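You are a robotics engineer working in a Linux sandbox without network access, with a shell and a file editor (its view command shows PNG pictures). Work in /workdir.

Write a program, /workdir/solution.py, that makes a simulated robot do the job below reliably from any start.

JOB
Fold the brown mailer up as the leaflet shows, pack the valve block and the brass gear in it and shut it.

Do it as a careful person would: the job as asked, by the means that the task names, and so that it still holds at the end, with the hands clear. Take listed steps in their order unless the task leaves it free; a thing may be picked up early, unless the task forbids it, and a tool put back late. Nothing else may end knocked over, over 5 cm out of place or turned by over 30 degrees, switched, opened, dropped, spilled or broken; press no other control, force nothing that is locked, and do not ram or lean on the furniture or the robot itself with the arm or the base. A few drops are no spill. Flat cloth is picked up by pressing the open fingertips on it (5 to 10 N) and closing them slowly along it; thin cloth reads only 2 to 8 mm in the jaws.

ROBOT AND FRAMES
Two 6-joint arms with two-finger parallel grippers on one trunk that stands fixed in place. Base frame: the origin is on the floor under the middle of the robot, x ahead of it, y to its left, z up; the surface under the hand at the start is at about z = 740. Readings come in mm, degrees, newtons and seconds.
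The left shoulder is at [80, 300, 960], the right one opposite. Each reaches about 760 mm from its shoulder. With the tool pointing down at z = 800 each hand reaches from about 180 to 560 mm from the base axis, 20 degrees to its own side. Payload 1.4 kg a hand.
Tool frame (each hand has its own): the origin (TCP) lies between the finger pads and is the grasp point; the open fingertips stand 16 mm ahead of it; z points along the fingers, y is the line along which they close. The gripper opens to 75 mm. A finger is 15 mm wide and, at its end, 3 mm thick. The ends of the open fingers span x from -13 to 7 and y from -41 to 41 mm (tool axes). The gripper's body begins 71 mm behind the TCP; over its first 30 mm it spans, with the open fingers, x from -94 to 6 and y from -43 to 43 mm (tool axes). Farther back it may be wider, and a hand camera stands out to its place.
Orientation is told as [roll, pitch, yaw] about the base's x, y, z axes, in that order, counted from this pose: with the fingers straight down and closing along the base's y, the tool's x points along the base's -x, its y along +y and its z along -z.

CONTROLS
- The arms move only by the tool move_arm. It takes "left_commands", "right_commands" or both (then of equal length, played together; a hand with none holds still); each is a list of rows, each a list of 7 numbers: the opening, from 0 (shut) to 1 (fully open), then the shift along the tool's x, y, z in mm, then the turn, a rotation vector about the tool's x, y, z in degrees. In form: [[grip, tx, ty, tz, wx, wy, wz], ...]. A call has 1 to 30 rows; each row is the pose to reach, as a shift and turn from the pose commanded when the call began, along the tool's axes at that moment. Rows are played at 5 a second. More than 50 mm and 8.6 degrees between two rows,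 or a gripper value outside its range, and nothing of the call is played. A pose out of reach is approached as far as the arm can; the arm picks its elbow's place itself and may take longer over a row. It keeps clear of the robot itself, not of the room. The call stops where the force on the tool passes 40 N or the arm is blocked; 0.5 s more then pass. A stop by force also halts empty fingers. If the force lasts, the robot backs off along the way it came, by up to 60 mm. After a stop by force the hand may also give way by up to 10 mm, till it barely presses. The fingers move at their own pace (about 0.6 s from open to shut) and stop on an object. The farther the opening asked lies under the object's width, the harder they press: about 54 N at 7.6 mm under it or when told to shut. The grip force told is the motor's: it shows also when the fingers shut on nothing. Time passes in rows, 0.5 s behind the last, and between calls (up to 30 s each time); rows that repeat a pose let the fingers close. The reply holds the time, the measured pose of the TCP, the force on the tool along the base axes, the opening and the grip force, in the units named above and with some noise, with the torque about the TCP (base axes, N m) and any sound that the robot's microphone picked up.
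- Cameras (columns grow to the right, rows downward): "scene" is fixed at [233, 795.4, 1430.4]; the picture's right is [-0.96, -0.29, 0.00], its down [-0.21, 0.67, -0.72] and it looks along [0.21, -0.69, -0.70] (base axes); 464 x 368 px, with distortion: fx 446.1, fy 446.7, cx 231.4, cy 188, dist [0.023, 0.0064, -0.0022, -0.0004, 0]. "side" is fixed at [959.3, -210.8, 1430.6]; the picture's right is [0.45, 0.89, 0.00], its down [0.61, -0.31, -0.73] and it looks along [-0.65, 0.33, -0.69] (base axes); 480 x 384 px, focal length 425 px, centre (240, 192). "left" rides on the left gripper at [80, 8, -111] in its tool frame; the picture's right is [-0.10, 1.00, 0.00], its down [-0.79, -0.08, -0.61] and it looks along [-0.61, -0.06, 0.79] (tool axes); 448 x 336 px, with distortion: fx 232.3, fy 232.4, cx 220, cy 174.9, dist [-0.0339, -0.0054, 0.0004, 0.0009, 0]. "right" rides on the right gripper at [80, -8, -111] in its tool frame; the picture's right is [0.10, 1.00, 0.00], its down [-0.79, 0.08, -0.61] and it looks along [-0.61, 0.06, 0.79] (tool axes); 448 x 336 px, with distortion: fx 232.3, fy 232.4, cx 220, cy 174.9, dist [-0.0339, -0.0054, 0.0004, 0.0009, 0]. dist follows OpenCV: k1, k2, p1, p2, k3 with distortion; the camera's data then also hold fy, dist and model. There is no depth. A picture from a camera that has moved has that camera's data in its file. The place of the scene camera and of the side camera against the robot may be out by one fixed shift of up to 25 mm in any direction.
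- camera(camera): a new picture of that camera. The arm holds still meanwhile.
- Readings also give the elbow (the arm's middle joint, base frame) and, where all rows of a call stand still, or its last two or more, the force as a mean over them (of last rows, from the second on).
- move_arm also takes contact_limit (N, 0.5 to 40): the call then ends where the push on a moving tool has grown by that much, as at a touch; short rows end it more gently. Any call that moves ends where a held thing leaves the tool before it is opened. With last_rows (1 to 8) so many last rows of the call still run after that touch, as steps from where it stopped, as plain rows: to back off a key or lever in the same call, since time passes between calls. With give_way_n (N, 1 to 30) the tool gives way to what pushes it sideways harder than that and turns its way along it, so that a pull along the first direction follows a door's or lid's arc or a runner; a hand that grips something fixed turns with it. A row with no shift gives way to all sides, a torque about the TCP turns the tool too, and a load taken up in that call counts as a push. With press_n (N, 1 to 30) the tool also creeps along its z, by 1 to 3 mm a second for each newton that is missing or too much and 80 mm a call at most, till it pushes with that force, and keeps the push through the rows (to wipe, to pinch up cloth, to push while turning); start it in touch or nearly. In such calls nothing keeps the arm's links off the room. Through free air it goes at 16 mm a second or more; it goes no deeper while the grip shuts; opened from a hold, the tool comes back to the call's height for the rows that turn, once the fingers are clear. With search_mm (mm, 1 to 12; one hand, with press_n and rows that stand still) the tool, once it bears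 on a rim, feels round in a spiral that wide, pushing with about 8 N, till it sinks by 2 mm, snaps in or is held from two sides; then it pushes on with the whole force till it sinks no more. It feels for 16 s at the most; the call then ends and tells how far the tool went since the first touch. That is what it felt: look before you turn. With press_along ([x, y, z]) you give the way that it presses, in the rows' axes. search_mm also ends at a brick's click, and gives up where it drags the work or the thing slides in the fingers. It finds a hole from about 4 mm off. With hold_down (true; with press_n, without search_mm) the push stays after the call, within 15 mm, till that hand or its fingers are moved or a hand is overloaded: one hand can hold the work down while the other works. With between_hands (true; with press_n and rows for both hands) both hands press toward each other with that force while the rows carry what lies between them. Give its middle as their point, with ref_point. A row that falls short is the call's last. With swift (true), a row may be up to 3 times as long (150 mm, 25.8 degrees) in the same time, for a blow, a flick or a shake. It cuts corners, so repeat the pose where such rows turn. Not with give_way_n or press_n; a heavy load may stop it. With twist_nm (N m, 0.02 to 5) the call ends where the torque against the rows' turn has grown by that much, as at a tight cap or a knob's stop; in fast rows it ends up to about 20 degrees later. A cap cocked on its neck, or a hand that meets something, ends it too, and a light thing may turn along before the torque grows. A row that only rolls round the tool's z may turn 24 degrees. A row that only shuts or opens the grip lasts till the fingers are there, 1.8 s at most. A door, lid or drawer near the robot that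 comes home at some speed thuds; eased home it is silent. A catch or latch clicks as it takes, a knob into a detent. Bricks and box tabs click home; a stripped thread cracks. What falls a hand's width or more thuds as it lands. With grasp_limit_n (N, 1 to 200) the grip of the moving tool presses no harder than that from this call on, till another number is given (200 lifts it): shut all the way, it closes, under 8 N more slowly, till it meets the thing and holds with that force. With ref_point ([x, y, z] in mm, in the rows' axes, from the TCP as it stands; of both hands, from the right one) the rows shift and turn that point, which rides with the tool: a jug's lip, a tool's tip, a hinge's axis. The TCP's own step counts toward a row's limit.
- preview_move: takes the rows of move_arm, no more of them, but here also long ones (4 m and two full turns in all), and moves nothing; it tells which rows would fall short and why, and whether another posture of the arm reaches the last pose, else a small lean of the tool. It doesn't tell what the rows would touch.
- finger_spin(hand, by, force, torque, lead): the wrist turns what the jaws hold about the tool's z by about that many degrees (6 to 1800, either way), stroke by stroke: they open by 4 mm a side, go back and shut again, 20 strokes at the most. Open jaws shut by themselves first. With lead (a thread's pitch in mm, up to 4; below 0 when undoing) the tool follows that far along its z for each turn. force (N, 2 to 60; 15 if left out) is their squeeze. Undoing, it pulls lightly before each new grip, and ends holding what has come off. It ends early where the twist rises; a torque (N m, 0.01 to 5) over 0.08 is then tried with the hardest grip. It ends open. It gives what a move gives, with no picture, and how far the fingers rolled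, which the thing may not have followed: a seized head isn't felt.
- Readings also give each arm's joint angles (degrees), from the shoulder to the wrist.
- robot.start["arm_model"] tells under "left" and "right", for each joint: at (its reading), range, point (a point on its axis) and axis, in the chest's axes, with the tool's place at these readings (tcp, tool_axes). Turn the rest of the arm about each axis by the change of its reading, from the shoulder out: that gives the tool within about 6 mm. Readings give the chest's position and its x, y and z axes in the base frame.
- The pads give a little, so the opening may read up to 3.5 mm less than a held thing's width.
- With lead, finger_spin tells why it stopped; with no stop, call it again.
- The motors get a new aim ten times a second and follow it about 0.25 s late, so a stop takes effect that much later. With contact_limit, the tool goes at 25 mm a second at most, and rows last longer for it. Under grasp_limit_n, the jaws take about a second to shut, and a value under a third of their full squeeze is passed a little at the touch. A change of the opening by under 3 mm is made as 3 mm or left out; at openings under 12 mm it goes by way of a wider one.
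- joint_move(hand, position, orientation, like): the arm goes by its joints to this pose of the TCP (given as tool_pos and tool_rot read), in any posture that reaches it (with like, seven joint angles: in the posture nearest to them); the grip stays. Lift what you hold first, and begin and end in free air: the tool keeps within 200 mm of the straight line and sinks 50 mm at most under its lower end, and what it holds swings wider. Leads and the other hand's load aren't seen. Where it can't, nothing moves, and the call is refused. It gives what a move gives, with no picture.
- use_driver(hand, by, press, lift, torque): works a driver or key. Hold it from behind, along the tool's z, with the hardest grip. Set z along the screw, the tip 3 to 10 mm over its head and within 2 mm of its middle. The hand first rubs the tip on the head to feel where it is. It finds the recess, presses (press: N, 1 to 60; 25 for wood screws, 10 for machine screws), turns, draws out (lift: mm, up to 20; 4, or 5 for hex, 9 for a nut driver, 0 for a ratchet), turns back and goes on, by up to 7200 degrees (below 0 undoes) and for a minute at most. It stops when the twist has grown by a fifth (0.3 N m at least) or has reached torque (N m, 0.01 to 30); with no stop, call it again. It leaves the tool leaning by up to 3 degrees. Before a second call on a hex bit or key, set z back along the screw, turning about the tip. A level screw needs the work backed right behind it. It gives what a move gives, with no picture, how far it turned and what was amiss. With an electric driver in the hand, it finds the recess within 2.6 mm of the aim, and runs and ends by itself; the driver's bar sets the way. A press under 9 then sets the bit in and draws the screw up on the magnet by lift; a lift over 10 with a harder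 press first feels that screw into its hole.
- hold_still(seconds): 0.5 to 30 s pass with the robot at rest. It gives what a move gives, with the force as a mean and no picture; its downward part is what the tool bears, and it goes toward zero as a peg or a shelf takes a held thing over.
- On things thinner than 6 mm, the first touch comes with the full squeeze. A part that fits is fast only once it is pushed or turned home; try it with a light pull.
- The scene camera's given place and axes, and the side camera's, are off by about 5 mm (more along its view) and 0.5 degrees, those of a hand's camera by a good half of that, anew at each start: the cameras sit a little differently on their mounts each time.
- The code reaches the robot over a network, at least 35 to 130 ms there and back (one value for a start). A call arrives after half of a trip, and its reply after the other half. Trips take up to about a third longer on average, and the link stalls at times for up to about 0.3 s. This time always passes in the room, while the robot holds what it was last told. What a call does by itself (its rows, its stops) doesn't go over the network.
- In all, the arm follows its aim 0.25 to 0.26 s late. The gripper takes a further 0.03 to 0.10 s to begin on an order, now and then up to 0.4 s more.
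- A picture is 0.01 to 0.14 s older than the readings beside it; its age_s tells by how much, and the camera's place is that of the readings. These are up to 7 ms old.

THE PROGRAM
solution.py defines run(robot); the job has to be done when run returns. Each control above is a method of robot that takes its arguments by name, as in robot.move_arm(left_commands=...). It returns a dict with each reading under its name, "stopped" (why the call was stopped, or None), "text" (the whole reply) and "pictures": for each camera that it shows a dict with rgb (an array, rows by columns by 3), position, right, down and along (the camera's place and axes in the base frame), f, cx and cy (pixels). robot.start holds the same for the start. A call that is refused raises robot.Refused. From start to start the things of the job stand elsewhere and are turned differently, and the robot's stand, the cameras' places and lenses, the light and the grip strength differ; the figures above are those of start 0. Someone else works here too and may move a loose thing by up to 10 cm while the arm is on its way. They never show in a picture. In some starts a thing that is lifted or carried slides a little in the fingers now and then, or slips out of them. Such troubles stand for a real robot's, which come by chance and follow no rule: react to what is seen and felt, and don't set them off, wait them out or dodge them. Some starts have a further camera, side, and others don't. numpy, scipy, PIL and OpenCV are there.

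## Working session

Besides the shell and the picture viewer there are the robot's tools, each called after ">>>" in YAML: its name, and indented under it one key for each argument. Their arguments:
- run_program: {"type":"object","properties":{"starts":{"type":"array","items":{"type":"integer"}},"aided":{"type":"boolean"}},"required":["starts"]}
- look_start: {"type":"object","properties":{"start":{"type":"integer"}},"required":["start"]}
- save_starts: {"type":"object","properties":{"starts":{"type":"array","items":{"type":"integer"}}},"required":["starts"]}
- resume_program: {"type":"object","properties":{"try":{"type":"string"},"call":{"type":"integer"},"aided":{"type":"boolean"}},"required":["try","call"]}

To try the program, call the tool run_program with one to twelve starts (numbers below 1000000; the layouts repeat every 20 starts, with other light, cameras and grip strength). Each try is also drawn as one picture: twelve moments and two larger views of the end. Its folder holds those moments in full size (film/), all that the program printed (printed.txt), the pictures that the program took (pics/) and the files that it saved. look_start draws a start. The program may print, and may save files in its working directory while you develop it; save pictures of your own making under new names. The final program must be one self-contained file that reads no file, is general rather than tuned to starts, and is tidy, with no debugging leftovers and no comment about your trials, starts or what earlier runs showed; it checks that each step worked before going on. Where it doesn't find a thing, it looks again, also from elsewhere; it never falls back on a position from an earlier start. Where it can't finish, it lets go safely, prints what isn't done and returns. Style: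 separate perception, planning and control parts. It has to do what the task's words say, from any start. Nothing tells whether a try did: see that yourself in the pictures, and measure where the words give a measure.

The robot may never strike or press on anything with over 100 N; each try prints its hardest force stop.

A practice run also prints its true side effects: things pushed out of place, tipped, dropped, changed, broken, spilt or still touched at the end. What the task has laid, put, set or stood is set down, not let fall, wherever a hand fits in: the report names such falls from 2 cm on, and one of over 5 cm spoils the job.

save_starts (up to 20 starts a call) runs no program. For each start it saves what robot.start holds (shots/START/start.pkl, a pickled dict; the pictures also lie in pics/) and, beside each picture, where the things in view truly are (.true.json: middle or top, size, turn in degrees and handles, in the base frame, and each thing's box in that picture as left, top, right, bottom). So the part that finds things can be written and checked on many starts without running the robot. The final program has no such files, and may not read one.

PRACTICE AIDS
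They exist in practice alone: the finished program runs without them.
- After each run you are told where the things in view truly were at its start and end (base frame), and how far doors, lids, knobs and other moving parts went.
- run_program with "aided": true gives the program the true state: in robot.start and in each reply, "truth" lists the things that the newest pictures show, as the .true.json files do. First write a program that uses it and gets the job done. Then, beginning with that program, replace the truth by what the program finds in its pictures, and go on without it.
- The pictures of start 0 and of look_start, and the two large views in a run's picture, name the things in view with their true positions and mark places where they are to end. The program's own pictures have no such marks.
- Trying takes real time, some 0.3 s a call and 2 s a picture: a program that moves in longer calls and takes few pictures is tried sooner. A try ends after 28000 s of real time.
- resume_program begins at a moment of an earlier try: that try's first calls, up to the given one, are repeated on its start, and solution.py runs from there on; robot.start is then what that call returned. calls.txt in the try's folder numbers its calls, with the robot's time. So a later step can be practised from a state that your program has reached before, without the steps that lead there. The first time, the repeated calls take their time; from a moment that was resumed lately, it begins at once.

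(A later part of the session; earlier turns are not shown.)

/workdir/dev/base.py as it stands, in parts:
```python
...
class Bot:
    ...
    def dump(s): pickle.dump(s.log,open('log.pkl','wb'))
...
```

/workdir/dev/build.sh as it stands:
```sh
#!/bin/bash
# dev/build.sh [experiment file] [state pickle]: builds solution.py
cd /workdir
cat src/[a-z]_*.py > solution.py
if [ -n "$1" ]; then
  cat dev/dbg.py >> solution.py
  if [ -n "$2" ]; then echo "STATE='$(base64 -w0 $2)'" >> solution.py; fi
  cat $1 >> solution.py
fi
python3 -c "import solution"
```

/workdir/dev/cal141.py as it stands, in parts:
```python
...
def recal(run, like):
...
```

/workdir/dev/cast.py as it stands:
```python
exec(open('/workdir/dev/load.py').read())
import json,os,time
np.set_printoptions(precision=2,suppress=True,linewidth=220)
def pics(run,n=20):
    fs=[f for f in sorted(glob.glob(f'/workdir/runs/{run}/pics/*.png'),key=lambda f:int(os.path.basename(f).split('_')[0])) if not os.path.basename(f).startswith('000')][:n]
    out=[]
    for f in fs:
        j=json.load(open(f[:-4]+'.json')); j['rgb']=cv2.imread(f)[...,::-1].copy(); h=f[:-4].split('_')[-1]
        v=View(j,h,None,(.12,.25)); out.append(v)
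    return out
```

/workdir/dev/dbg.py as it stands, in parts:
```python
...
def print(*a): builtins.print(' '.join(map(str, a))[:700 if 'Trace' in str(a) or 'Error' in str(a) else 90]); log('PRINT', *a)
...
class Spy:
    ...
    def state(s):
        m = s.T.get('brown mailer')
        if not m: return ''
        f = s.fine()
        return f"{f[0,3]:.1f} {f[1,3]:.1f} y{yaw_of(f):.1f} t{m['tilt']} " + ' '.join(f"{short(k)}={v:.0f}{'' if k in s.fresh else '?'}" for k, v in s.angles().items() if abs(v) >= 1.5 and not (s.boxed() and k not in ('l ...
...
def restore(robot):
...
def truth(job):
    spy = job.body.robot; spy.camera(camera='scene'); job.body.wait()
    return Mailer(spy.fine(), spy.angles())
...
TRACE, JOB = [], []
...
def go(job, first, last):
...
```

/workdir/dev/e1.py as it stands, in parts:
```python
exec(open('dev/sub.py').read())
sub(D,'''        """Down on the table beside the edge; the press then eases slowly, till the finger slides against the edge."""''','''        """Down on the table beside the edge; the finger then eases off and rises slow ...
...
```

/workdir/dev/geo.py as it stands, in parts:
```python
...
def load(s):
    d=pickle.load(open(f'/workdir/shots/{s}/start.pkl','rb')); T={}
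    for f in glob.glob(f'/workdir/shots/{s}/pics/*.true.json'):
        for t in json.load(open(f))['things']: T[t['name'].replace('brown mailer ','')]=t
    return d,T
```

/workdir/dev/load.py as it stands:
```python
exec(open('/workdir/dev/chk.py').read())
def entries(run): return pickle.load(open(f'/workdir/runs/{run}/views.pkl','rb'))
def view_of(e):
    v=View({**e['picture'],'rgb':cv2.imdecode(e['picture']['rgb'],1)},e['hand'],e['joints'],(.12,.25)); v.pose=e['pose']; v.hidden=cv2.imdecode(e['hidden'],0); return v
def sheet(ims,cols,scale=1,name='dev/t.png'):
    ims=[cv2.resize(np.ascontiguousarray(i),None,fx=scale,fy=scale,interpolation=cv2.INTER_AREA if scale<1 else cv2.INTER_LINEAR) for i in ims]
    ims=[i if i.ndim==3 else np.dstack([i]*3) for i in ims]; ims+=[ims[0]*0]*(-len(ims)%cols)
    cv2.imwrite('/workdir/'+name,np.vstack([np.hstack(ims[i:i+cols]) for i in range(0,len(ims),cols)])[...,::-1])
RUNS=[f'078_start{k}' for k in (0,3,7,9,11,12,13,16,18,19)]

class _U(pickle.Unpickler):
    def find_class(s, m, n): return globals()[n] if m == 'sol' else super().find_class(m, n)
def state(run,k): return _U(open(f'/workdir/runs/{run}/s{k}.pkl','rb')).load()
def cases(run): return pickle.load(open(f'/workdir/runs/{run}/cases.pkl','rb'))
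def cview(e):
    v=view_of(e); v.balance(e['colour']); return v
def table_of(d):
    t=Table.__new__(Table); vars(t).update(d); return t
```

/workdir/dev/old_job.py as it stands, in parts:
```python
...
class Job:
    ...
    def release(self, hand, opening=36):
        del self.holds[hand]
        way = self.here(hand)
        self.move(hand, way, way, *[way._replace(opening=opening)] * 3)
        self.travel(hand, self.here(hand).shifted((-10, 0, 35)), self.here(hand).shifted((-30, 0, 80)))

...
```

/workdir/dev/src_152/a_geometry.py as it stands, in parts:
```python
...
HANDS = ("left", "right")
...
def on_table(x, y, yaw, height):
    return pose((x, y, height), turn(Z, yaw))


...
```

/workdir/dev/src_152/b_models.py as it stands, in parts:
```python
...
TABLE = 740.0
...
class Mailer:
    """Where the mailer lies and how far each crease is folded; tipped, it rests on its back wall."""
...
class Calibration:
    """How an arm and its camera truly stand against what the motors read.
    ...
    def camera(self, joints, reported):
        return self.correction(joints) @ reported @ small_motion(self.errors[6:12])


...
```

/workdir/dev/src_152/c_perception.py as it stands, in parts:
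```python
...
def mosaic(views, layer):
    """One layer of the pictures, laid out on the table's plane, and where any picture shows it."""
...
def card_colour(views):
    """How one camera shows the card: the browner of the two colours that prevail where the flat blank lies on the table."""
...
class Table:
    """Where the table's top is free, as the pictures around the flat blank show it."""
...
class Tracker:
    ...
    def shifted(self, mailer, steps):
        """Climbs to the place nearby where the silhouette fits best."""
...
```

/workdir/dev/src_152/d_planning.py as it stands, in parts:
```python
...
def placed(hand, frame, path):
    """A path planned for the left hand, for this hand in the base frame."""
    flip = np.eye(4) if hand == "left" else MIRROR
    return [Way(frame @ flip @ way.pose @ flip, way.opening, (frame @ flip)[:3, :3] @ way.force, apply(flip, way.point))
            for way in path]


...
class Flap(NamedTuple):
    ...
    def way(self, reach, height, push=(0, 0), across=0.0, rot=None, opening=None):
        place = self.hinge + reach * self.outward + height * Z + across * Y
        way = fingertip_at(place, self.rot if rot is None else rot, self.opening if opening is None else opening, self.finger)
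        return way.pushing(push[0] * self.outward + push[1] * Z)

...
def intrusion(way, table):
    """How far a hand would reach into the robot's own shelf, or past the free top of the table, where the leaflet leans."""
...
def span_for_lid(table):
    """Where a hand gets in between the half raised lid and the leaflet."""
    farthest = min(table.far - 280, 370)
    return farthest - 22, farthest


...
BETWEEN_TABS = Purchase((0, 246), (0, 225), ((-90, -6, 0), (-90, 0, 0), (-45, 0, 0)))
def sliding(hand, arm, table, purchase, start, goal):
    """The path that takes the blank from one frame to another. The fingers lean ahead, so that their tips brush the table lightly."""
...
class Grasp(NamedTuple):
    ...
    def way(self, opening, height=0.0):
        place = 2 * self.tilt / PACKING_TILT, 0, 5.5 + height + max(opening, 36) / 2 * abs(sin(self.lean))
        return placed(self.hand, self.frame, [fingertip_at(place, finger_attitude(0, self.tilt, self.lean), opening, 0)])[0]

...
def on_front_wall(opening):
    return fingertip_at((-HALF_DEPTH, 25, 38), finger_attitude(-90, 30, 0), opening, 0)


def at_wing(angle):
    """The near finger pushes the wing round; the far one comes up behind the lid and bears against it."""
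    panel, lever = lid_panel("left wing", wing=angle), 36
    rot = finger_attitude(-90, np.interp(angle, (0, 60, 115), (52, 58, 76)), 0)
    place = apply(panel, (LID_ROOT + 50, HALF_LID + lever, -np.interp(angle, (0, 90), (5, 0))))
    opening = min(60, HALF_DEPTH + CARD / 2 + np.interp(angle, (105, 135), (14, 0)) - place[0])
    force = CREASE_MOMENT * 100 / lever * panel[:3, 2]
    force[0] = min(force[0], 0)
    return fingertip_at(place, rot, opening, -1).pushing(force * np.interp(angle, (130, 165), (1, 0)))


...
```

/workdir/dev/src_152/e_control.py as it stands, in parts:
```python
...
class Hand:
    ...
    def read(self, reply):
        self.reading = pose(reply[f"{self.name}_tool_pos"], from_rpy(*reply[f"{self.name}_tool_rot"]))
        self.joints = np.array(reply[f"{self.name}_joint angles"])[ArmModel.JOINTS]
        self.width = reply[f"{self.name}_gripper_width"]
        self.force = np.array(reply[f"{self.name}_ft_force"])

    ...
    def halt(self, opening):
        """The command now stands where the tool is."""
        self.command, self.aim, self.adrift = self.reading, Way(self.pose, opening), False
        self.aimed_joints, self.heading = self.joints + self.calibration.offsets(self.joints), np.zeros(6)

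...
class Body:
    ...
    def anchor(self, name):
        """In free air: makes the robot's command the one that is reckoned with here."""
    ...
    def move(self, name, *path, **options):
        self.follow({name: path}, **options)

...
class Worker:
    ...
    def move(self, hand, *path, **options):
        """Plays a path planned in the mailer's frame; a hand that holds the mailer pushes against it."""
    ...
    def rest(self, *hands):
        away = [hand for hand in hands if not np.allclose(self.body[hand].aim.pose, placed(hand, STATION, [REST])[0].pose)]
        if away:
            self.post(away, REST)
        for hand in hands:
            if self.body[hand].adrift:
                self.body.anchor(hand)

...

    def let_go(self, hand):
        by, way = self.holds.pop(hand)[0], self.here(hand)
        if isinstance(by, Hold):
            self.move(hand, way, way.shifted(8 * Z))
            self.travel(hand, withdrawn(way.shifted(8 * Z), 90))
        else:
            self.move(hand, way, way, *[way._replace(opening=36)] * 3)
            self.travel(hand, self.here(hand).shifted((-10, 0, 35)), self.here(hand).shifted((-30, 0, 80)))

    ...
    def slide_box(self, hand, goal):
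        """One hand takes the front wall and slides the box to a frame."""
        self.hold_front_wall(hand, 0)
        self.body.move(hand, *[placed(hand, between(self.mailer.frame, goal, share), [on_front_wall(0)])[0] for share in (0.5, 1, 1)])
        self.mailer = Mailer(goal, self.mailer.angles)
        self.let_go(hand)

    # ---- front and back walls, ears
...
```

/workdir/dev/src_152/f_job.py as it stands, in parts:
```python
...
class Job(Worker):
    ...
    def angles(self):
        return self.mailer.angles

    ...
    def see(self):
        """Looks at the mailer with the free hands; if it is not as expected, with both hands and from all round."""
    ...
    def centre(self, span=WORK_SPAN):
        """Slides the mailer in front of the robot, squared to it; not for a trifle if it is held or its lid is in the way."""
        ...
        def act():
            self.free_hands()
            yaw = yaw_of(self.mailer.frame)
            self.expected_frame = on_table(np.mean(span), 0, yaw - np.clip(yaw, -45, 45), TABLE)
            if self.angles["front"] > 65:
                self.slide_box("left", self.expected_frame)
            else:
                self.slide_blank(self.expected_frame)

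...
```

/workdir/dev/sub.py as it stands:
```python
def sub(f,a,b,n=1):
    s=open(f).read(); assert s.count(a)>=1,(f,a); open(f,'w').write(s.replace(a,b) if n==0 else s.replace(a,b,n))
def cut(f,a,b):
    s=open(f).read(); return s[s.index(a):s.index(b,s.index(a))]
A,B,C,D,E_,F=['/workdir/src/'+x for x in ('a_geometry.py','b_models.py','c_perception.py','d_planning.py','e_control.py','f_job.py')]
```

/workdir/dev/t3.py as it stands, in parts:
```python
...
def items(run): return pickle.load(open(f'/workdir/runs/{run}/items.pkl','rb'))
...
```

```bash
cd /workdir && cat dev/tb.py dev/tb4.py; for f in runs/*/log.txt; do l=$(grep -m1 "survey err" $f); [ -n "$l" ] && echo "$f $l"; done | awk '{split($1,a,"start"); split(a[2],b,"/"); print b[1]%20, b[1], $0}' | sort -n -k1 -k2 | sed 's/runs.//; s/.log.txt survey err \[.*\]//' | awk '$3>="090"' | cut -c1-100 | head -70
```

```text
exec(open('/workdir/dev/cast.py').read())
def survey_of(run):
    """Survey views of a debug run, rebuilt from its pictures."""
    job = state(run, 1)['job']; views = pics(run, 20); body = job.body
    posts = [(w, w) for w in LOOKOUTS + SEARCH[:1] for _ in (0, 1)] + [(w, REST) for w in SURVEY] * 2
    for v, (own, other) in zip(views, posts):
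        for h, w in ((v.hand, own), (OTHER[v.hand], other)):
            H = body[h]; p = placed(h, STATION, [w])[0].pose
            j = H.model.solve(inverse(H.calibration.base) @ p, H.model.middle)[0]; j = j - H.calibration.offsets(j)
            if h == v.hand: v.joints = j; v.pose = H.calibration.camera(j, v.reported)
            parts = [apply(p, part) for part in hand_parts(0)]
            v.hide(parts[:-1] if h == v.hand else parts + H.model.links(j), 6)
    for h in HANDS:
        c = card_colour([v for v in views if v.hand == h])
        for v in views:
            if v.hand == h: v.balance(c)
    return views, job.mailer.frame
if __name__ == '__main__':
    ims=[]
    for run in sys.argv[1:]:
        views, frame = survey_of(run); t = Table(views, frame); print(run, len(views), t.near, t.far, t.sides, np.round(t.tint*100))
        tint, seen = mosaic(views, 'tint'); rgb = mosaic(views,'rgb')[0].astype(np.uint8)
        top = cv2.medianBlur((t.shows_top(tint, 0.06) & seen).astype(np.uint8), 5)
        ims += [rgb[50:][::-1,::-1], (top*255)[50:][::-1,::-1]]
    sheet(ims, 2, 1.3)
exec(open('/workdir/dev/load.py').read())
M={}
for n in ('','0','1'): M.update(pickle.load(open(f'/workdir/dev/mosaics{n}.pkl','rb')))
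FAR={0:690,1:656,2:656,3:596,4:630,5:692,6:644,7:654,8:595,9:599,10:698,11:642,12:750,13:598,14:646,15:664,16:604,17:690,18:748,19:752}
x, y = GROUND[:, 0, 0], GROUND[0, :, 1]
order=sorted(M,key=lambda r:int(r.split('start')[1])%20)
if __name__=='__main__':
  for run in order:
    m=M[run]; k=int(run.split('start')[1])%20
    card = (panel_at(apply(inverse(m['frame']), GROUND)) >= 0).astype(np.uint8)
    near=cv2.dilate(card, np.ones((7, 7), np.uint8)); ring = cv2.dilate(card, np.ones((21, 21), np.uint8)) > near
    t=np.median(m['tint'][ring&m['seen']],0); d=np.linalg.norm(m['tint']-t,axis=-1); L=m['light']
    step=np.zeros_like(L); step[2:-2]=L[4:]-L[:-4]; step[near>0]=0; step[~m['seen']]=0
    band=(abs(y)<150); win=(x>FAR[k]-30)&(x<FAR[k]+45)
    s=step[win][:,band]; foot=x[win][s.argmax(0)]
    free=(x>m['frame'][0,3])[:,None]&(x<FAR[k]-25)[:,None]&band&(cv2.dilate(card,np.ones((11,11)))==0)
    i=np.searchsorted(x,foot)+2; dw=d[i,np.flatnonzero(band)]
    print(k,run[9:], 'foot',np.percentile(foot,[25,50]).round(),'step',np.percentile(s.max(0),[10,60]).round(2)*100,'free',(np.percentile(step[free],[99,100])*100).round(),'dtint',(np.percentile(dw,[60])*100).round(),(np.percentile(d[free],[90])*100).round())
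0 0 091_start0 224.0 632.0 (-466.0, 646.0)
0 0 100_start0 224.0 632.0 (-466.0, 646.0)
0 80 126_start80 224.0 690.0 (-466.0, 646.0)
1 1 091_start1 176.0 654.0 (-566.0, 630.0)
1 21 101_start21 176.0 658.0 (-566.0, 630.0)
1 101 137_start101 176.0 654.0 (-566.0, 626.0)
2 2 091_start2 176.0 655.0 (-614.0, 582.0)
2 2 100_start2 176.0 654.0 (-614.0, 582.0)
2 42 105_start42 176.0 658.0 (-614.0, 582.0)
2 82 126_start82 176.0 658.0 (-614.0, 578.0)
3 3 091_start3 128.0 590.0 (-518.0, 646.0)
3 3 095_start3 128.0 590.0 (-518.0, 646.0)
3 3 098_start3 126.0 590.0 (-518.0, 646.0)
3 3 100_start3 128.0 590.0 (-518.0, 646.0)
3 83 126_start83 128.0 598.0 (-518.0, 646.0)
3 123 142_start123 128.0 588.0 (-518.0, 646.0)
4 4 091_start4 128.0 632.0 (-466.0, 646.0)
4 4 095_start4 128.0 635.0 (-466.0, 646.0)
4 4 098_start4 128.0 631.0 (-466.0, 646.0)
4 4 100_start4 128.0 630.0 (-466.0, 646.0)
4 84 126_start84 128.0 810.0 (-466.0, 646.0)
4 104 137_start104 128.0 810.0 (-466.0, 646.0)
5 25 101_start25 224.0 694.0 (-518.0, 646.0)
5 85 126_start85 224.0 690.0 (-518.0, 646.0)
6 6 091_start6 176.0 643.0 (-650.0, 530.0)
6 26 101_start26 176.0 642.0 (-650.0, 530.0)
6 106 137_start106 176.0 646.0 (-650.0, 530.0)
7 27 101_start27 176.0 654.0 (-650.0, 530.0)
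7 107 137_start107 176.0 654.0 (-650.0, 530.0)
8 8 091_start8 128.0 594.0 (-566.0, 626.0)
8 28 101_start28 128.0 598.0 (-566.0, 630.0)
8 88 126_start88 128.0 594.0 (-566.0, 630.0)
8 108 137_start108 128.0 594.0 (-566.0, 630.0)
9 9 091_start9 128.0 602.0 (-650.0, 530.0)
9 9 100_start9 128.0 602.0 (-650.0, 526.0)
9 49 105_start49 128.0 598.0 (-650.0, 530.0)
9 89 126_start89 128.0 598.0 (-650.0, 526.0)
9 109 137_start109 128.0 598.0 (-650.0, 530.0)
10 10 095_start10 224.0 698.0 (-566.0, 630.0)
10 90 126_start90 224.0 698.0 (-566.0, 630.0)
11 11 095_start11 176.0 642.0 (-614.0, 578.0)
11 31 101_start31 176.0 642.0 (-614.0, 578.0)
11 111 137_start111 176.0 642.0 (-614.0, 578.0)
12 12 100_start12 272.0 750.0 (-566.0, 630.0)
12 52 105_start52 272.0 750.0 (-566.0, 630.0)
12 92 126_start92 276.0 750.0 (-566.0, 630.0)
12 112 137_start112 272.0 750.0 (-566.0, 630.0)
13 13 091_start13 128.0 594.0 (-566.0, 626.0)
13 13 095_start13 128.0 594.0 (-566.0, 626.0)
13 33 101_start33 128.0 598.0 (-570.0, 626.0)
13 113 137_start113 124.0 552.0 (-566.0, 622.0)
14 14 091_start14 172.0 646.0 (-518.0, 646.0)
14 34 101_start34 176.0 646.0 (-518.0, 646.0)
14 114 137_start114 172.0 592.0 (-518.0, 646.0)
15 15 095_start15 224.0 664.0 (-466.0, 646.0)
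15 15 098_start15 224.0 664.0 (-466.0, 646.0)
15 95 126_start95 224.0 664.0 (-466.0, 646.0)
16 16 091_start16 124.0 607.0 (-650.0, 530.0)
16 16 095_start16 124.0 606.0 (-650.0, 530.0)
16 36 101_start36 124.0 602.0 (-650.0, 526.0)
16 116 137_start116 124.0 606.0 (-650.0, 526.0)
17 17 095_start17 224.0 690.0 (-566.0, 630.0)
17 97 126_start97 224.0 690.0 (-566.0, 630.0)
18 18 100_start18 276.0 754.0 (-566.0, 630.0)
18 78 114_start78 276.0 746.0 (-566.0, 634.0)
18 98 126_start98 276.0 746.0 (-566.0, 630.0)
19 19 091_start19 272.0 758.0 (-466.0, 646.0)
19 19 098_start19 272.0 758.0 (-466.0, 646.0)
19 19 100_start19 272.0 680.0 (-466.0, 646.0)
19 39 101_start39 276.0 754.0 (-466.0, 646.0)
```

```bash
cd /workdir && cat dev/cast.py | head -60; cat > dev/tb6.py <<'EOF'
__name__='x'
import sys
args=sys.argv[1:]; sys.argv=sys.argv[:1]
exec(open('/workdir/dev/cal141.py').read())
def survey_unaided(run, like='137_start116'):
    job, cals, frame, S, kept = recal(run, like)
    views=[s.view for s in S]
    for v in views: v.pose = cals[v.hand].camera(v.joints, v.reported)
    return views, frame
ims=[]
for run in args:
    views, frame = survey_unaided(run); t = Table(views, frame); print(run, frame[:2,3].round(), len(views), t.near, t.far, t.sides, np.round(t.tint*100))
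    tint, seen = mosaic(views, 'tint'); rgb = mosaic(views,'rgb')[0].astype(np.uint8)
    d=np.clip(np.linalg.norm(tint-t.tint,axis=-1)/0.11*255,0,255).astype(np.uint8)
    ims += [rgb[50:][::-1,::-1], d[50:][::-1,::-1], ((d>127)*255).astype(np.uint8)[50:][::-1,::-1]]
if ims: sheet(ims, 3, 1.3)
EOF
python3 dev/tb6.py 152_start156 137_start113 137_start114 137_start104
```

```text
exec(open('/workdir/dev/load.py').read())
import json,os,time
np.set_printoptions(precision=2,suppress=True,linewidth=220)
def pics(run,n=20):
    fs=[f for f in sorted(glob.glob(f'/workdir/runs/{run}/pics/*.png'),key=lambda f:int(os.path.basename(f).split('_')[0])) if not os.path.basename(f).startswith('000')][:n]
    out=[]
    for f in fs:
        j=json.load(open(f[:-4]+'.json')); j['rgb']=cv2.imread(f)[...,::-1].copy(); h=f[:-4].split('_')[-1]
        v=View(j,h,None,(.12,.25)); out.append(v)
    return out
152_start156 [249. -49.] 20 124.0 604.0 (-650.0, 526.0) [-22. -19.]
137_start113 [270.  70.] 20 124.0 596.0 (-566.0, 626.0) [-22. -20.]
137_start114 [300. 127.] 20 172.0 644.0 (-518.0, 646.0) [-23. -20.]
137_start104 [257. 133.] 20 128.0 596.0 (-466.0, 646.0) [-23. -21.]
```

```bash
cd /workdir && ls runs/152_start156/pics/*.png | xargs -n1 basename | tr '\n' ' ' | cut -c600-; echo; grep -c camera runs/152_start156/calls.txt; cat dev/mont.py; diff <(grep -A20 "class Table" dev/src_137/c_perception.py) <(grep -A20 "class Table" src/c_perception.py)
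```

```text
right.png 132_left.png 133_right.png 136_left.png 137_right.png 151_left.png 154_left.png 165_left.png 168_left.png 179_left.png 181_left.png 194_left.png 195_right.png 197_left.png 198_right.png 219_left.png 221_left.png 237_left.png 239_left.png 253_left.png 254_right.png 256_left.png 257_right.png 263_left.png 265_left.png 278_left.png 279_right.png 281_left.png 282_right.png 291_left.png 292_right.png 295_left.png 296_right.png 305_left.png 306_right.png 308_left.png 309_right.png 319_left.png 320_right.png 322_left.png 323_right.png 333_left.png 334_right.png 336_left.png 337_right.png 

85
import sys,cv2,numpy as np,glob,os
def mont(files,out='/workdir/dev/t.png',cols=3,scale=1.0,label=True):
    ims=[]
    for f in files:
        im=cv2.imread(f) if isinstance(f,str) else f
        if scale!=1: im=cv2.resize(im,None,fx=scale,fy=scale,interpolation=cv2.INTER_CUBIC if scale>1 else cv2.INTER_AREA)
        if label and isinstance(f,str): cv2.putText(im,os.path.basename(f)[:-4],(3,14),0,.5,(0,255,255),1)
        ims.append(im)
    h=max(i.shape[0] for i in ims); w=max(i.shape[1] for i in ims); cols=min(cols,len(ims))
    M=np.zeros((h*((len(ims)+cols-1)//cols),w*cols,3),np.uint8)
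    for k,i in enumerate(ims): M[k//cols*h:k//cols*h+i.shape[0],k%cols*w:k%cols*w+i.shape[1]]=i
    cv2.imwrite(out,M)
if __name__=='__main__':
    mont(sys.argv[3:],cols=int(sys.argv[1]),scale=float(sys.argv[2]))
7,8c7,8
<         ring = cv2.dilate(card, np.ones((21, 21), np.uint8)) > cv2.dilate(card, np.ones((7, 7), np.uint8))
<         self.tint = np.median(tint[ring & seen], 0)
---
>         beside, around = (cv2.dilate(card, np.ones((size, size))) for size in (7, 21))
>         self.tint = np.median(tint[(around > beside) & seen], 0)
13,14c13,16
<         far = x[middle + np.argmin(top[middle:, np.abs(y) < 150], 0)] - CELL / 2
<         self.far = float(max(np.percentile(far, 25), GROUND[card > 0, 0].max()))
---
>         taken = ((np.linalg.norm(tint - self.tint, axis=-1) > 0.055) & (beside == 0)).astype(np.uint8)
>         taken[-1] = 1
>         broad = cv2.morphologyEx(cv2.medianBlur(taken, 3), cv2.MORPH_OPEN, np.ones((1, 35)))  # wider than any item
>         self.far = float(np.percentile(x[middle + np.argmax(broad[middle:, np.abs(y) < 150], 0)], 25))
20,21d21
<         share = np.clip(tint @ self.tint / (self.tint @ self.tint), -0.1, 1.1)
<         return np.linalg.norm(tint - share[..., None] * self.tint, axis=-1) < tolerance
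```

```bash
cd /workdir && cat > dev/x73.py <<'EOF'
def run(robot):
    spy = Spy(robot); spy.camera(camera='scene'); spy.hold_still(seconds=0.5)
    builtins.print(spy.state(), spy.last['left_tool_pos'], spy.last['left_tool_rot'], spy.last['left_gripper_width'])
EOF
dev/build.sh dev/x73.py
```

```text
(no output)
```

>>> resume_program:
  try: "152_start156"
  call: 208
  aided: true

```text
start 156: the program ran to its end; ended at 398 s after 2 calls; force stops 0; side effects: none; picture: runs/153_start156/film.png
truly, at the start (base frame, mm): brown mailer middle [248.0, -48.0, 741.0], turned -125.0 degrees; valve block middle [316.0, 233.0, 748.0], turned 52.0 degrees; brown mailer inside top [251.0, -50.0, 743.0], turned -125.0 degrees; brass gear middle [354.0, -356.0, 748.0], turned -133.0 degrees; brown mailer left outer wall middle [323.0, 58.0, 741.0], turned to -0.0 degrees (shut 90.0, open 0.0); brown mailer left front ear middle [247.0, 100.0, 741.0], turned to -0.0 degrees (shut 90.0, open 0.0); brown mailer left wall top middle [344.0, 86.0, 741.0], turned to 0.0 degrees (shut 90.0, open 0.0); brown mailer left inner wall middle [363.0, 114.0, 741.0], turned to 0.0 degrees (shut 90.0, open 0.0); brown mailer front wall middle [176.0, 3.0, 741.0], turned to 0.0 degrees (shut 90.0, open 0.0); brown mailer right lid wing middle [326.0, -239.0, 741.0], turned to 0.0 degrees (shut 90.0, open 0.0); brown mailer left back ear middle [388.0, -1.0, 741.0], turned to 0.0 degrees (shut 90.0, open 0.0); brown mailer right back ear middle [249.0, -196.0, 741.0], turned to 0.0 degrees (shut 90.0, open 0.0); brown mailer back wall middle [320.0, -99.0, 741.0], turned to -0.0 degrees (shut 90.0, open 0.0); brown mailer lid middle [390.0, -149.0, 741.0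], turned to -0.0 degrees (shut 90.0, open 0.0); brown mailer tuck flap middle [457.0, -197.0, 741.0], turned to -0.0 degrees (shut 90.0, open 0.0); brown mailer right outer wall middle [172.0, -154.0, 741.0], turned to -0.0 degrees (shut 90.0, open 0.0)
truly, at the end (base frame, mm): brown mailer middle [361.0, 5.0, 741.0], turned -91.0 degrees; valve block middle [432.0, 393.0, 748.0], turned 0.0 degrees; brown mailer inside top [365.0, 5.0, 743.0], turned -91.0 degrees; brass gear middle [425.0, -395.0, 748.0], turned -176.0 degrees; brown mailer front wall middle [305.0, 6.0, 773.0], turned to 91.1 degrees (shut 90.0, open 0.0); brown mailer left front ear middle [292.0, 121.0, 772.0], turned to -35.5 degrees (shut 90.0, open 0.0); brown mailer left outer wall middle [363.0, 135.0, 742.0], turned to 0.1 degrees (shut 90.0, open 0.0); brown mailer back wall middle [444.0, 4.0, 760.0], turned to 34.9 degrees (shut 90.0, open 0.0); brown mailer left back ear middle [437.0, 121.0, 769.0], turned to 28.9 degrees (shut 90.0, open 0.0); brown mailer right front ear middle [290.0, -110.0, 772.0], turned to -35.5 degrees (shut 90.0, open 0.0); brown mailer left wall top middle [363.0, 170.0, 742.0], turned to 0.1 degrees (shut 90.0, open 0.0); brown mailer left inner wall middle [363.0, 204.0, 742.0], turned to 0.0 degrees (shut 90.0, open 0.0); brown mailer right outer wall middle [360.0, -125.0, 742.0], turned to 0.1 degrees (shut 90.0, open 0.0); brown mailer lid middle [515.0, 3.0, 809.0], turned to -0.1 degrees (shut 90.0, open 0.0); brown mailer right back ear middle [441.0, -116.0, 759.0], turned to 0.0 degrees (shut 90.0, open 0.0); brown mailer left lid wing middle [516.0, 114.0, 809.0], turned to 0.0 degrees (shut 90.0, open 0.0)
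truly, parts that move: brown mailer left outer wall turns from 90 (shut) to 0 (open) degrees: -0 at the start, -0 to 0.8 on the way, 0.1 at the end; brown mailer left front ear turns from 90 (shut) to 0 (open) degrees: -0 at the start, -72.7 to -0 on the way, -35.5 at the end; brown mailer left wall top turns from 90 (shut) to 0 (open) degrees: 0 at the start, 0 to 0.1 on the way, 0.1 at the end; brown mailer left inner wall turns from 90 (shut) to 0 (open) degrees: 0 at the start, 0 to 0 on the way, 0 at the end; brown mailer front wall turns from 90 (shut) to 0 (open) degrees: 0 at the start, 0 to 159.6 on the way, 91.1 at the end; brown mailer right lid wing turns from 90 (shut) to 0 (open) degrees: 0 at the start, 0 to 0 on the way, 0 at the end; brown mailer left back ear turns from 90 (shut) to 0 (open) degrees: 0 at the start, 0 to 55.5 on the way, 28.9 at the end; brown mailer right back ear turns from 90 (shut) to 0 (open) degrees: 0 at the start, 0 to 0 on the way, 0 at the end
361.2 5.0 y-0.7 t0 F=91 B=35 lfe=-36 lbe=29 rfe=-36 [300.5, 30.1, 849.7] [-0.9, -35.1, -86.5] 36.0
```

>>> resume_program:
  try: "152_start156"
  call: 210
  aided: true

```text
start 156: the program ran to its end; ended at 403 s after 2 calls; force stops 0; side effects: mailer front is still touched; picture: runs/154_start156/film.png
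truly, at the start (base frame, mm): brown mailer middle [248.0, -48.0, 741.0], turned -125.0 degrees; valve block middle [316.0, 233.0, 748.0], turned 52.0 degrees; brown mailer inside top [251.0, -50.0, 743.0], turned -125.0 degrees; brass gear middle [354.0, -356.0, 748.0], turned -133.0 degrees; brown mailer left outer wall middle [323.0, 58.0, 741.0], turned to -0.0 degrees (shut 90.0, open 0.0); brown mailer left front ear middle [247.0, 100.0, 741.0], turned to -0.0 degrees (shut 90.0, open 0.0); brown mailer left wall top middle [344.0, 86.0, 741.0], turned to 0.0 degrees (shut 90.0, open 0.0); brown mailer left inner wall middle [363.0, 114.0, 741.0], turned to 0.0 degrees (shut 90.0, open 0.0); brown mailer front wall middle [176.0, 3.0, 741.0], turned to 0.0 degrees (shut 90.0, open 0.0); brown mailer right lid wing middle [326.0, -239.0, 741.0], turned to 0.0 degrees (shut 90.0, open 0.0); brown mailer left back ear middle [388.0, -1.0, 741.0], turned to 0.0 degrees (shut 90.0, open 0.0); brown mailer right back ear middle [249.0, -196.0, 741.0], turned to 0.0 degrees (shut 90.0, open 0.0); brown mailer back wall middle [320.0, -99.0, 741.0], turned to -0.0 degrees (shut 90.0, open 0.0); brown mailer lid middle [390.0, -149.0, 741.0], turned to -0.0 degrees (shut 90.0, open 0.0); brown mailer tuck flap middle [457.0, -197.0, 741.0], turned to -0.0 degrees (shut 90.0, open 0.0); brown mailer right outer wall middle [172.0, -154.0, 741.0], turned to -0.0 degrees (shut 90.0, open 0.0)
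truly, at the end (base frame, mm): brown mailer middle [329.0, 1.0, 742.0], turned -90.0 degrees; valve block middle [432.0, 393.0, 748.0], turned 0.0 degrees; brown mailer inside top [333.0, 1.0, 743.0], turned -90.0 degrees; brass gear middle [425.0, -395.0, 748.0], turned -176.0 degrees; brown mailer front wall middle [272.0, 1.0, 773.0], turned to 88.1 degrees (shut 90.0, open 0.0); brown mailer left front ear middle [256.0, 116.0, 771.0], turned to -35.4 degrees (shut 90.0, open 0.0); brown mailer left outer wall middle [328.0, 131.0, 742.0], turned to 0.2 degrees (shut 90.0, open 0.0); brown mailer back wall middle [412.0, 2.0, 759.0], turned to 32.7 degrees (shut 90.0, open 0.0); brown mailer left wall top middle [328.0, 166.0, 742.0], turned to 0.1 degrees (shut 90.0, open 0.0); brown mailer right front ear middle [258.0, -115.0, 772.0], turned to -35.4 degrees (shut 90.0, open 0.0); brown mailer left back ear middle [404.0, 118.0, 768.0], turned to 28.8 degrees (shut 90.0, open 0.0); brown mailer left inner wall middle [328.0, 200.0, 742.0], turned to 0.0 degrees (shut 90.0, open 0.0); brown mailer right outer wall middle [330.0, -129.0, 742.0], turned to -0.0 degrees (shut 90.0, open 0.0); brown mailer right back ear middle [412.0, -118.0, 758.0], turned to 0.0 degrees (shut 90.0, open 0.0); brown mailer right wall top middle [330.0, -164.0, 742.0], turned to 0.2 degrees (shut 90.0, open 0.0); brown mailer lid middle [485.0, 2.0, 805.0], turned to -0.9 degrees (shut 90.0, open 0.0)
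truly, parts that move: brown mailer left outer wall turns from 90 (shut) to 0 (open) degrees: -0 at the start, -0 to 0.2 on the way, 0.2 at the end; brown mailer left front ear turns from 90 (shut) to 0 (open) degrees: -0 at the start, -35.5 to -0 on the way, -35.4 at the end; brown mailer left wall top turns from 90 (shut) to 0 (open) degrees: 0 at the start, 0 to 0.1 on the way, 0.1 at the end; brown mailer left inner wall turns from 90 (shut) to 0 (open) degrees: 0 at the start, 0 to 0 on the way, 0 at the end; brown mailer front wall turns from 90 (shut) to 0 (open) degrees: 0 at the start, 0 to 91.1 on the way, 88.1 at the end; brown mailer right lid wing turns from 90 (shut) to 0 (open) degrees: 0 at the start, 0 to 0 on the way, 0 at the end; brown mailer left back ear turns from 90 (shut) to 0 (open) degrees: 0 at the start, 0 to 28.9 on the way, 28.8 at the end; brown mailer right back ear turns from 90 (shut) to 0 (open) degrees: 0 at the start, 0 to 0 on the way, 0 at the end
329.2 1.0 y0.4 t0 F=88 B=33 lfe=-35 lbe=29 rfe=-35 [257.7, 22.9, 806.5] [0.3, -35.6, -86.8] 2.5
```

>>> resume_program:
  try: "152_start156"
  call: 212
  aided: true

```text
start 156: the program ran to its end; ended at 407 s after 2 calls; force stops 0; side effects: mailer front is still touched; picture: runs/155_start156/film.png
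truly, at the start (base frame, mm): brown mailer middle [248.0, -48.0, 741.0], turned -125.0 degrees; valve block middle [316.0, 233.0, 748.0], turned 52.0 degrees; brown mailer inside top [251.0, -50.0, 743.0], turned -125.0 degrees; brass gear middle [354.0, -356.0, 748.0], turned -133.0 degrees; brown mailer left outer wall middle [323.0, 58.0, 741.0], turned to -0.0 degrees (shut 90.0, open 0.0); brown mailer left front ear middle [247.0, 100.0, 741.0], turned to -0.0 degrees (shut 90.0, open 0.0); brown mailer left wall top middle [344.0, 86.0, 741.0], turned to 0.0 degrees (shut 90.0, open 0.0); brown mailer left inner wall middle [363.0, 114.0, 741.0], turned to 0.0 degrees (shut 90.0, open 0.0); brown mailer front wall middle [176.0, 3.0, 741.0], turned to 0.0 degrees (shut 90.0, open 0.0); brown mailer right lid wing middle [326.0, -239.0, 741.0], turned to 0.0 degrees (shut 90.0, open 0.0); brown mailer left back ear middle [388.0, -1.0, 741.0], turned to 0.0 degrees (shut 90.0, open 0.0); brown mailer right back ear middle [249.0, -196.0, 741.0], turned to 0.0 degrees (shut 90.0, open 0.0); brown mailer back wall middle [320.0, -99.0, 741.0], turned to -0.0 degrees (shut 90.0, open 0.0); brown mailer lid middle [390.0, -149.0, 741.0], turned to -0.0 degrees (shut 90.0, open 0.0); brown mailer tuck flap middle [457.0, -197.0, 741.0], turned to -0.0 degrees (shut 90.0, open 0.0); brown mailer right outer wall middle [172.0, -154.0, 741.0], turned to -0.0 degrees (shut 90.0, open 0.0)
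truly, at the end (base frame, mm): brown mailer middle [283.0, -3.0, 771.0], turned -80.0 degrees; valve block middle [432.0, 393.0, 748.0], turned 0.0 degrees; brown mailer inside top [287.0, -2.0, 770.0], turned -80.0 degrees; brass gear middle [425.0, -395.0, 748.0], turned -176.0 degrees; brown mailer front wall middle [246.0, -9.0, 829.0], turned to 80.6 degrees (shut 90.0, open 0.0); brown mailer left front ear middle [212.0, 102.0, 833.0], turned to -35.4 degrees (shut 90.0, open 0.0); brown mailer left outer wall middle [259.0, 125.0, 771.0], turned to 0.0 degrees (shut 90.0, open 0.0); brown mailer left wall top middle [253.0, 160.0, 771.0], turned to 0.1 degrees (shut 90.0, open 0.0); brown mailer right front ear middle [253.0, -125.0, 833.0], turned to -35.4 degrees (shut 90.0, open 0.0); brown mailer left back ear middle [338.0, 126.0, 755.0], turned to 28.7 degrees (shut 90.0, open 0.0); brown mailer back wall middle [361.0, 12.0, 743.0], turned to 33.3 degrees (shut 90.0, open 0.0); brown mailer left inner wall middle [247.0, 193.0, 771.0], turned to -0.0 degrees (shut 90.0, open 0.0); brown mailer right inner wall middle [319.0, -198.0, 771.0], turned to 0.3 degrees (shut 90.0, open 0.0); brown mailer right outer wall middle [306.0, -130.0, 771.0], turned to 0.1 degrees (shut 90.0, open 0.0); brown mailer right wall top middle [312.0, -165.0, 771.0], turned to 0.2 degrees (shut 90.0, open 0.0); brown mailer right back ear middle [381.0, -106.0, 743.0], turned to 0.0 degrees (shut 90.0, open 0.0)
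truly, parts that move: brown mailer left outer wall turns from 90 (shut) to 0 (open) degrees: -0 at the start, -0 to 0.2 on the way, 0 at the end; brown mailer left front ear turns from 90 (shut) to 0 (open) degrees: -0 at the start, -35.5 to -0 on the way, -35.4 at the end; brown mailer left wall top turns from 90 (shut) to 0 (open) degrees: 0 at the start, 0 to 0.1 on the way, 0.1 at the end; brown mailer left inner wall turns from 90 (shut) to 0 (open) degrees: 0 at the start, 0 to 0 on the way, -0 at the end; brown mailer front wall turns from 90 (shut) to 0 (open) degrees: 0 at the start, 0 to 91.1 on the way, 80.6 at the end; brown mailer right lid wing turns from 90 (shut) to 0 (open) degrees: 0 at the start, 0 to 0 on the way, 0 at the end; brown mailer left back ear turns from 90 (shut) to 0 (open) degrees: 0 at the start, 0 to 28.9 on the way, 28.7 at the end; brown mailer right back ear turns from 90 (shut) to 0 (open) degrees: 0 at the start, 0 to 0 on the way, 0 at the end
282.7 -2.7 y10.3 t31 F=81 B=33 lfe=-35 lbe=29 rfe=-35 [220.9, 22.7, 888.3] [-2.3, -35.4, -85.3] 35.5
```

```bash
cd /workdir && P=runs/152_start156/pics; python3 dev/mont.py 3 0.9 $P/237_left.png $P/239_left.png $P/253_left.png $P/254_right.png $P/256_left.png $P/257_right.png
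```

```text
(no output)
```

View /workdir/dev/t.png

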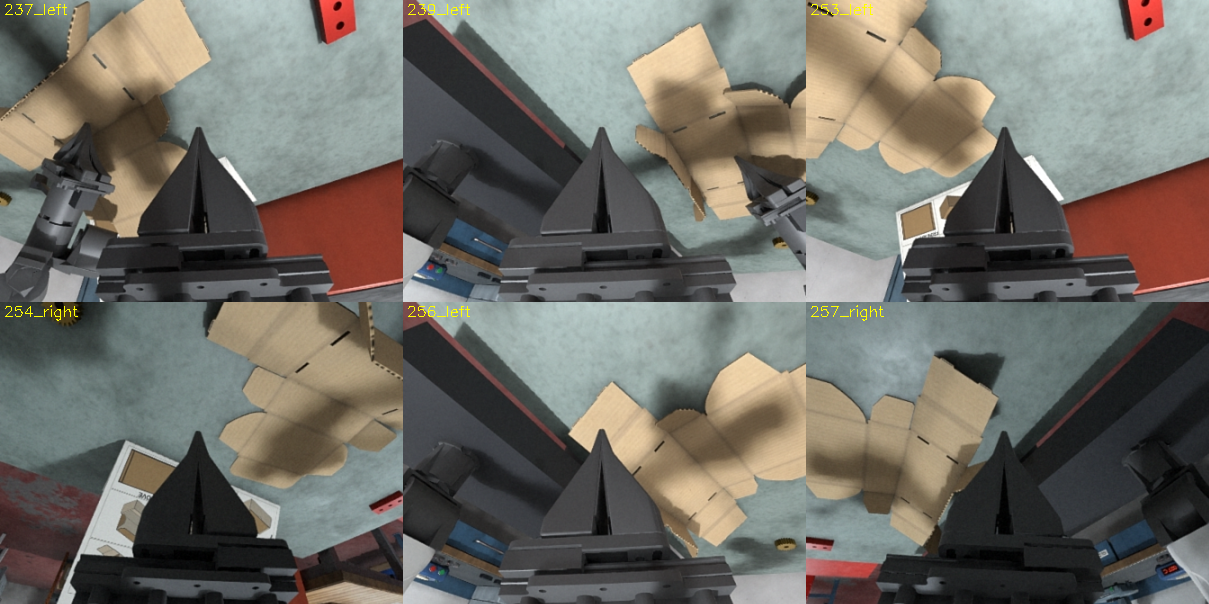

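```bash
cd /workdir && cat > /tmp/e.py <<'EOF'
exec(open('dev/sub.py').read())
sub(E_, """    def let_go(self, hand):
""", """    def let_go(self, hand, opening=36):
""")
sub(E_, "self.move(hand, way, way, *[way._replace(opening=36)] * 3)", "self.move(hand, way, way, *[way._replace(opening=opening)] * 3)")
sub(E_, '''        """One hand takes the front wall and slides the box to a frame."""''', '''        """One hand takes the front wall and slides the box to a frame; it leaves wide open, as a touch could tip the box."""''')
sub(E_, """        self.mailer = Mailer(goal, self.mailer.angles)
        self.let_go(hand)
""", """        self.mailer = Mailer(goal, self.mailer.angles)
        self.let_go(hand, 66)
""")
sub(F, """            if self.angles["front"] > 65:
                self.slide_box(""", """            if self.angles["front"] > 65 and room_at_front_wall("left", self.mailer.frame):
                self.slide_box(""")
sub(D, """def at_wing(angle):""", """def room_at_front_wall(hand, frame):
    return intrusion(placed(hand, frame, [on_front_wall(36)])[0], None) < 0


def at_wing(angle):""")
EOF
python3 /tmp/e.py && cat > dev/tb7.py <<'EOF'
__name__='x'
import sys
args=sys.argv[1:]; sys.argv=sys.argv[:1]
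exec(open('/workdir/dev/cal141.py').read())
for x in (274,285,290,295,300,305,310,315):
    f=on_table(x,0,0,TABLE); w=on_front_wall(66)
    print(x,[round(intrusion(placed('left',f,[v])[0],None)) for v in (on_front_wall(0),on_front_wall(36),w,w.shifted((-5,0,17)),w.shifted((-10,0,35)),w.shifted((-20,0,57)),w.shifted((-30,0,80)))])
job, cals, frame, S, kept = recal('152_start156', '137_start116')
views=[s.view for s in S]
for v in views: v.pose = cals[v.hand].camera(v.joints, v.reported)
t=Table(views,frame)
for yaw in (-15,0,10,15):
  for x in (250,262,274,290):
    print(yaw,x,[sliding(h, job.body[h].model, t, BETWEEN_TABS, on_table(x,-3,yaw,TABLE), on_table(313,0,0,TABLE)) is not None for h in HANDS], room_at_front_wall('left',on_table(x,-3,yaw,TABLE)))
raw=pics('152_start156',20)
pickle.dump(dict(errors={h:cals[h].errors for h in HANDS}, colour={h:card_colour([v for v in views if v.hand==h]) for h in HANDS}, table=vars(t)), open('/tmp/c156.pkl','wb'))
print({h:cals[h].errors for h in HANDS}, {h:card_colour([v for v in views if v.hand==h]) for h in HANDS})
EOF
python3 dev/tb7.py; grep -n "class Calibration" -A32 src/b_models.py; grep -n "def card_colour" -A10 src/c_perception.py; grep -n "def hand_parts" -A16 src/*.py; cat dev/x71.py
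```

```text
274 [2, 4, 18, 12, 9, 14, 10]
285 [-8, -6, 8, 9, 6, 6, 10]
290 [-14, -12, 4, 8, 2, 0, 8]
295 [-18, -16, -2, 2, -4, -4, 2]
300 [-24, -22, -6, -2, -8, -10, -2]
305 [-28, -26, -12, -6, -9, -13, -8]
310 [-34, -32, -16, -12, -9, -13, -12]
315 [-38, -36, -22, -16, -12, -14, -14]
-15 250 [True, False] False
-15 262 [True, False] True
-15 274 [True, True] True
-15 290 [True, True] True
0 250 [True, True] False
0 262 [True, True] False
0 274 [True, True] False
0 290 [True, True] True
10 250 [True, True] False
10 262 [True, True] False
10 274 [True, True] False
10 290 [True, True] True
15 250 [False, True] False
15 262 [False, True] False
15 274 [True, True] False
15 290 [True, True] False
{'left': array([ 0.49,  0.84, -0.07,  4.38,  2.43, -3.63, -2.5 ,  0.61,  7.87, -0.16,  0.08,  0.12, -1.61,  0.03,  0.3 ,  0.06, -1.35, -0.04]), 'right': array([ 0.02,  0.86,  0.41,  3.4 , -0.57, -1.03,  1.07,  0.82,  2.42,  0.17,  0.02, -0.  ,  1.62, -0.03, -1.35,  0.12, -1.29,  0.  ])} {'left': array([0.13, 0.22]), 'right': array([0.11, 0.21])}
181:class Calibration:
182-    """How an arm and its camera truly stand against what the motors read.
183-
184-    The errors are six joint offsets, the camera's shift and turn on its mount, and the shift and turn of the arm's base.
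185-    """
186-
187-    USUAL = np.r_[0, 1.1, 0.25, 0.35, 0, 0, np.zeros(6), 0, 0, 0, 0, -1.15, 0]
188-    SPREAD = np.r_[0.4, 0.3, 0.3, 2.5, 1.8, 2.2, 2.2, 2.2, 2.5, 0.16, 0.16, 0.16, 2.5, 2.5, 2.5, 0.12, 0.2, 0.12]
189-    SAG = np.array([0, 0, 0, 0.003, 0.006, 0])
190-    WEIGHT_AT = np.array([-30.0, 0, -110])
191-
192-    def __init__(self, model, errors=USUAL):
193-        self.model, self.errors = model, errors
194-        read, true = (model.chain(model.middle + offsets)[0][:3, 3] for offsets in (0, errors[:6]))
195-        self.base = pose(read) @ small_motion(errors[12:]) @ pose(-true)
196-
197-    def offsets(self, joints):
198-        """True joint angles less those read."""
199-        tool, points, axes = self.model.chain(joints)
200-        return self.errors[:6] + self.SAG * (np.cross(apply(tool, self.WEIGHT_AT) - points, -Z) * axes).sum(1)
201-
202-    def correction(self, joints):
203-        """The motion from the tool's pose as read to its true pose."""
204-        return self.base @ self.model.chain(joints + self.offsets(joints))[0] @ inverse(self.model.chain(joints)[0])
205-
206-    def camera(self, joints, reported):
207-        return self.correction(joints) @ reported @ small_motion(self.errors[6:12])
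208-
209-
210-# Sections through a finger: z in the tool's frame, x of its sloping back, thickness.
211-FINGER = [(16, -5, 3), (-10, -26, 6), (-37, -50, 17), (-58, -90, 28), (-71, -90, 29)]
212-TIP = np.array([0.5, 0.0, 16.0])
213-PALM = np.array([6.0, 0.0, -58.7])
198:def card_colour(views):
199-    """How one camera shows the card: the browner of the two colours that prevail where the flat blank lies on the table."""
200-    colours, seen = mosaic(views, "colour")
201-    colours = colours[seen & (np.abs(GROUND[..., :2] - (400, 0)) < (150, 350)).all(2)]
202-    counts, bins, _ = np.histogram2d(*colours.T, 100, [(-1, 1)] * 2)
203-    counts = cv2.GaussianBlur(counts, (0, 0), 1)
204-    peaks = np.argsort(counts * (counts == cv2.dilate(counts, np.ones((11, 11)))), None)[-2:]
205-    brown = max(bins[np.transpose(np.unravel_index(peaks, counts.shape))] + 0.01, key=sum)
206-    return np.median(np.vstack([brown, colours[np.linalg.norm(colours - brown, axis=1) < 0.08]]), 0)
207-
208-
src/b_models.py:218:def hand_parts(width):
src/b_models.py-219-    """Convex pieces of a hand in its tool frame."""
src/b_models.py-220-    parts = []
src/b_models.py-221-    for s in (1, -1):
src/b_models.py-222-        sections = [_cuboid((back, 6), (s * width / 2, s * (width / 2 + thick)), (z,)) for z, back, thick in FINGER]
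src/b_models.py-223-        parts += [np.vstack(pair) for pair in zip(sections, sections[1:])]
src/b_models.py-224-    return parts + [_cuboid((-90, 6), (-30, 30), (-71, -61)), _cuboid((-94, 6), (-45, 45), (-101, -71)),
src/b_models.py-225-                    _cuboid((-73, -13), (-30, 30), (-200, -101))]
src/b_models.py-226-
src/b_models.py-227-
TRUTH = False
FIRST, LAST = 14, 14
BIAS = 0
def main(robot):
    job = restore(robot); job.step = FIRST; JOB[:] = [job]
    for h in HANDS: job.body.anchor(h)
    true = truth(job); job.mailer = Mailer(true.frame, {**job.mailer.angles, 'tuck': true.angles['tuck']}); job.see()
    job.mailer = job.mailer.moved((BIAS, 0, 0))
    job.expect({"lid": 0, "tuck": 55}); job.bend_tuck("left"); job.rest(*HANDS); job.see()
    for t in TRACE:
        if 'bend_tuck' in t or 'insist' in t: builtins.print(' '.join(w for w in t.split() if w[:2] not in ('at', 'ff', 'vb', 'bg', 'F='))[4:110])
```

```bash
cd /workdir && cat > /tmp/e.py <<'EOF'
exec(open('dev/sub.py').read())
sub(E_, "self.let_go(hand, 66)", "self.let_go(hand, 60)")
sub(D, "farthest = min(table.far - 280, 370)", "farthest = np.clip(table.far - 280, 312, 370)")
sub(D, "[on_front_wall(36)])[0], None) < 0", "[on_front_wall(36)])[0], None) < -6")
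EOF
python3 /tmp/e.py && python3 - <<'EOF'
import pickle,numpy as np
d=pickle.load(open('/tmp/c156.pkl','rb'))
open('/workdir/dev/x74.py','w').write(f'''TRUTH = False
FIRST, LAST = 4, 4
ERR = { {h: e.round(3).tolist() for h,e in d['errors'].items()} }
COL = { {h: e.round(3).tolist() for h,e in d['colour'].items()} }
def main(robot):
    job = restore(robot); job.step = FIRST; JOB[:] = [job]; job.holds = {{}}
    for h in HANDS:
        H = job.body.hands[h]; H.calibration = Calibration(H.model, np.array(ERR[h])); H.card_colour = np.array(COL[h]); H.halt(0); job.body.anchor(h)
    job.rest(*HANDS)
    job.mailer = truth(job); job.see()
    try:
        go(job, FIRST, LAST); job.centre()
    except (Unfinished, Trouble) as t: print('STOPPED', t)
    truth(job); print(job.body.robot.state())
''')
EOF
dev/build.sh dev/x74.py runs/137_start116/s4.pkl
```

```text
(no output)
```

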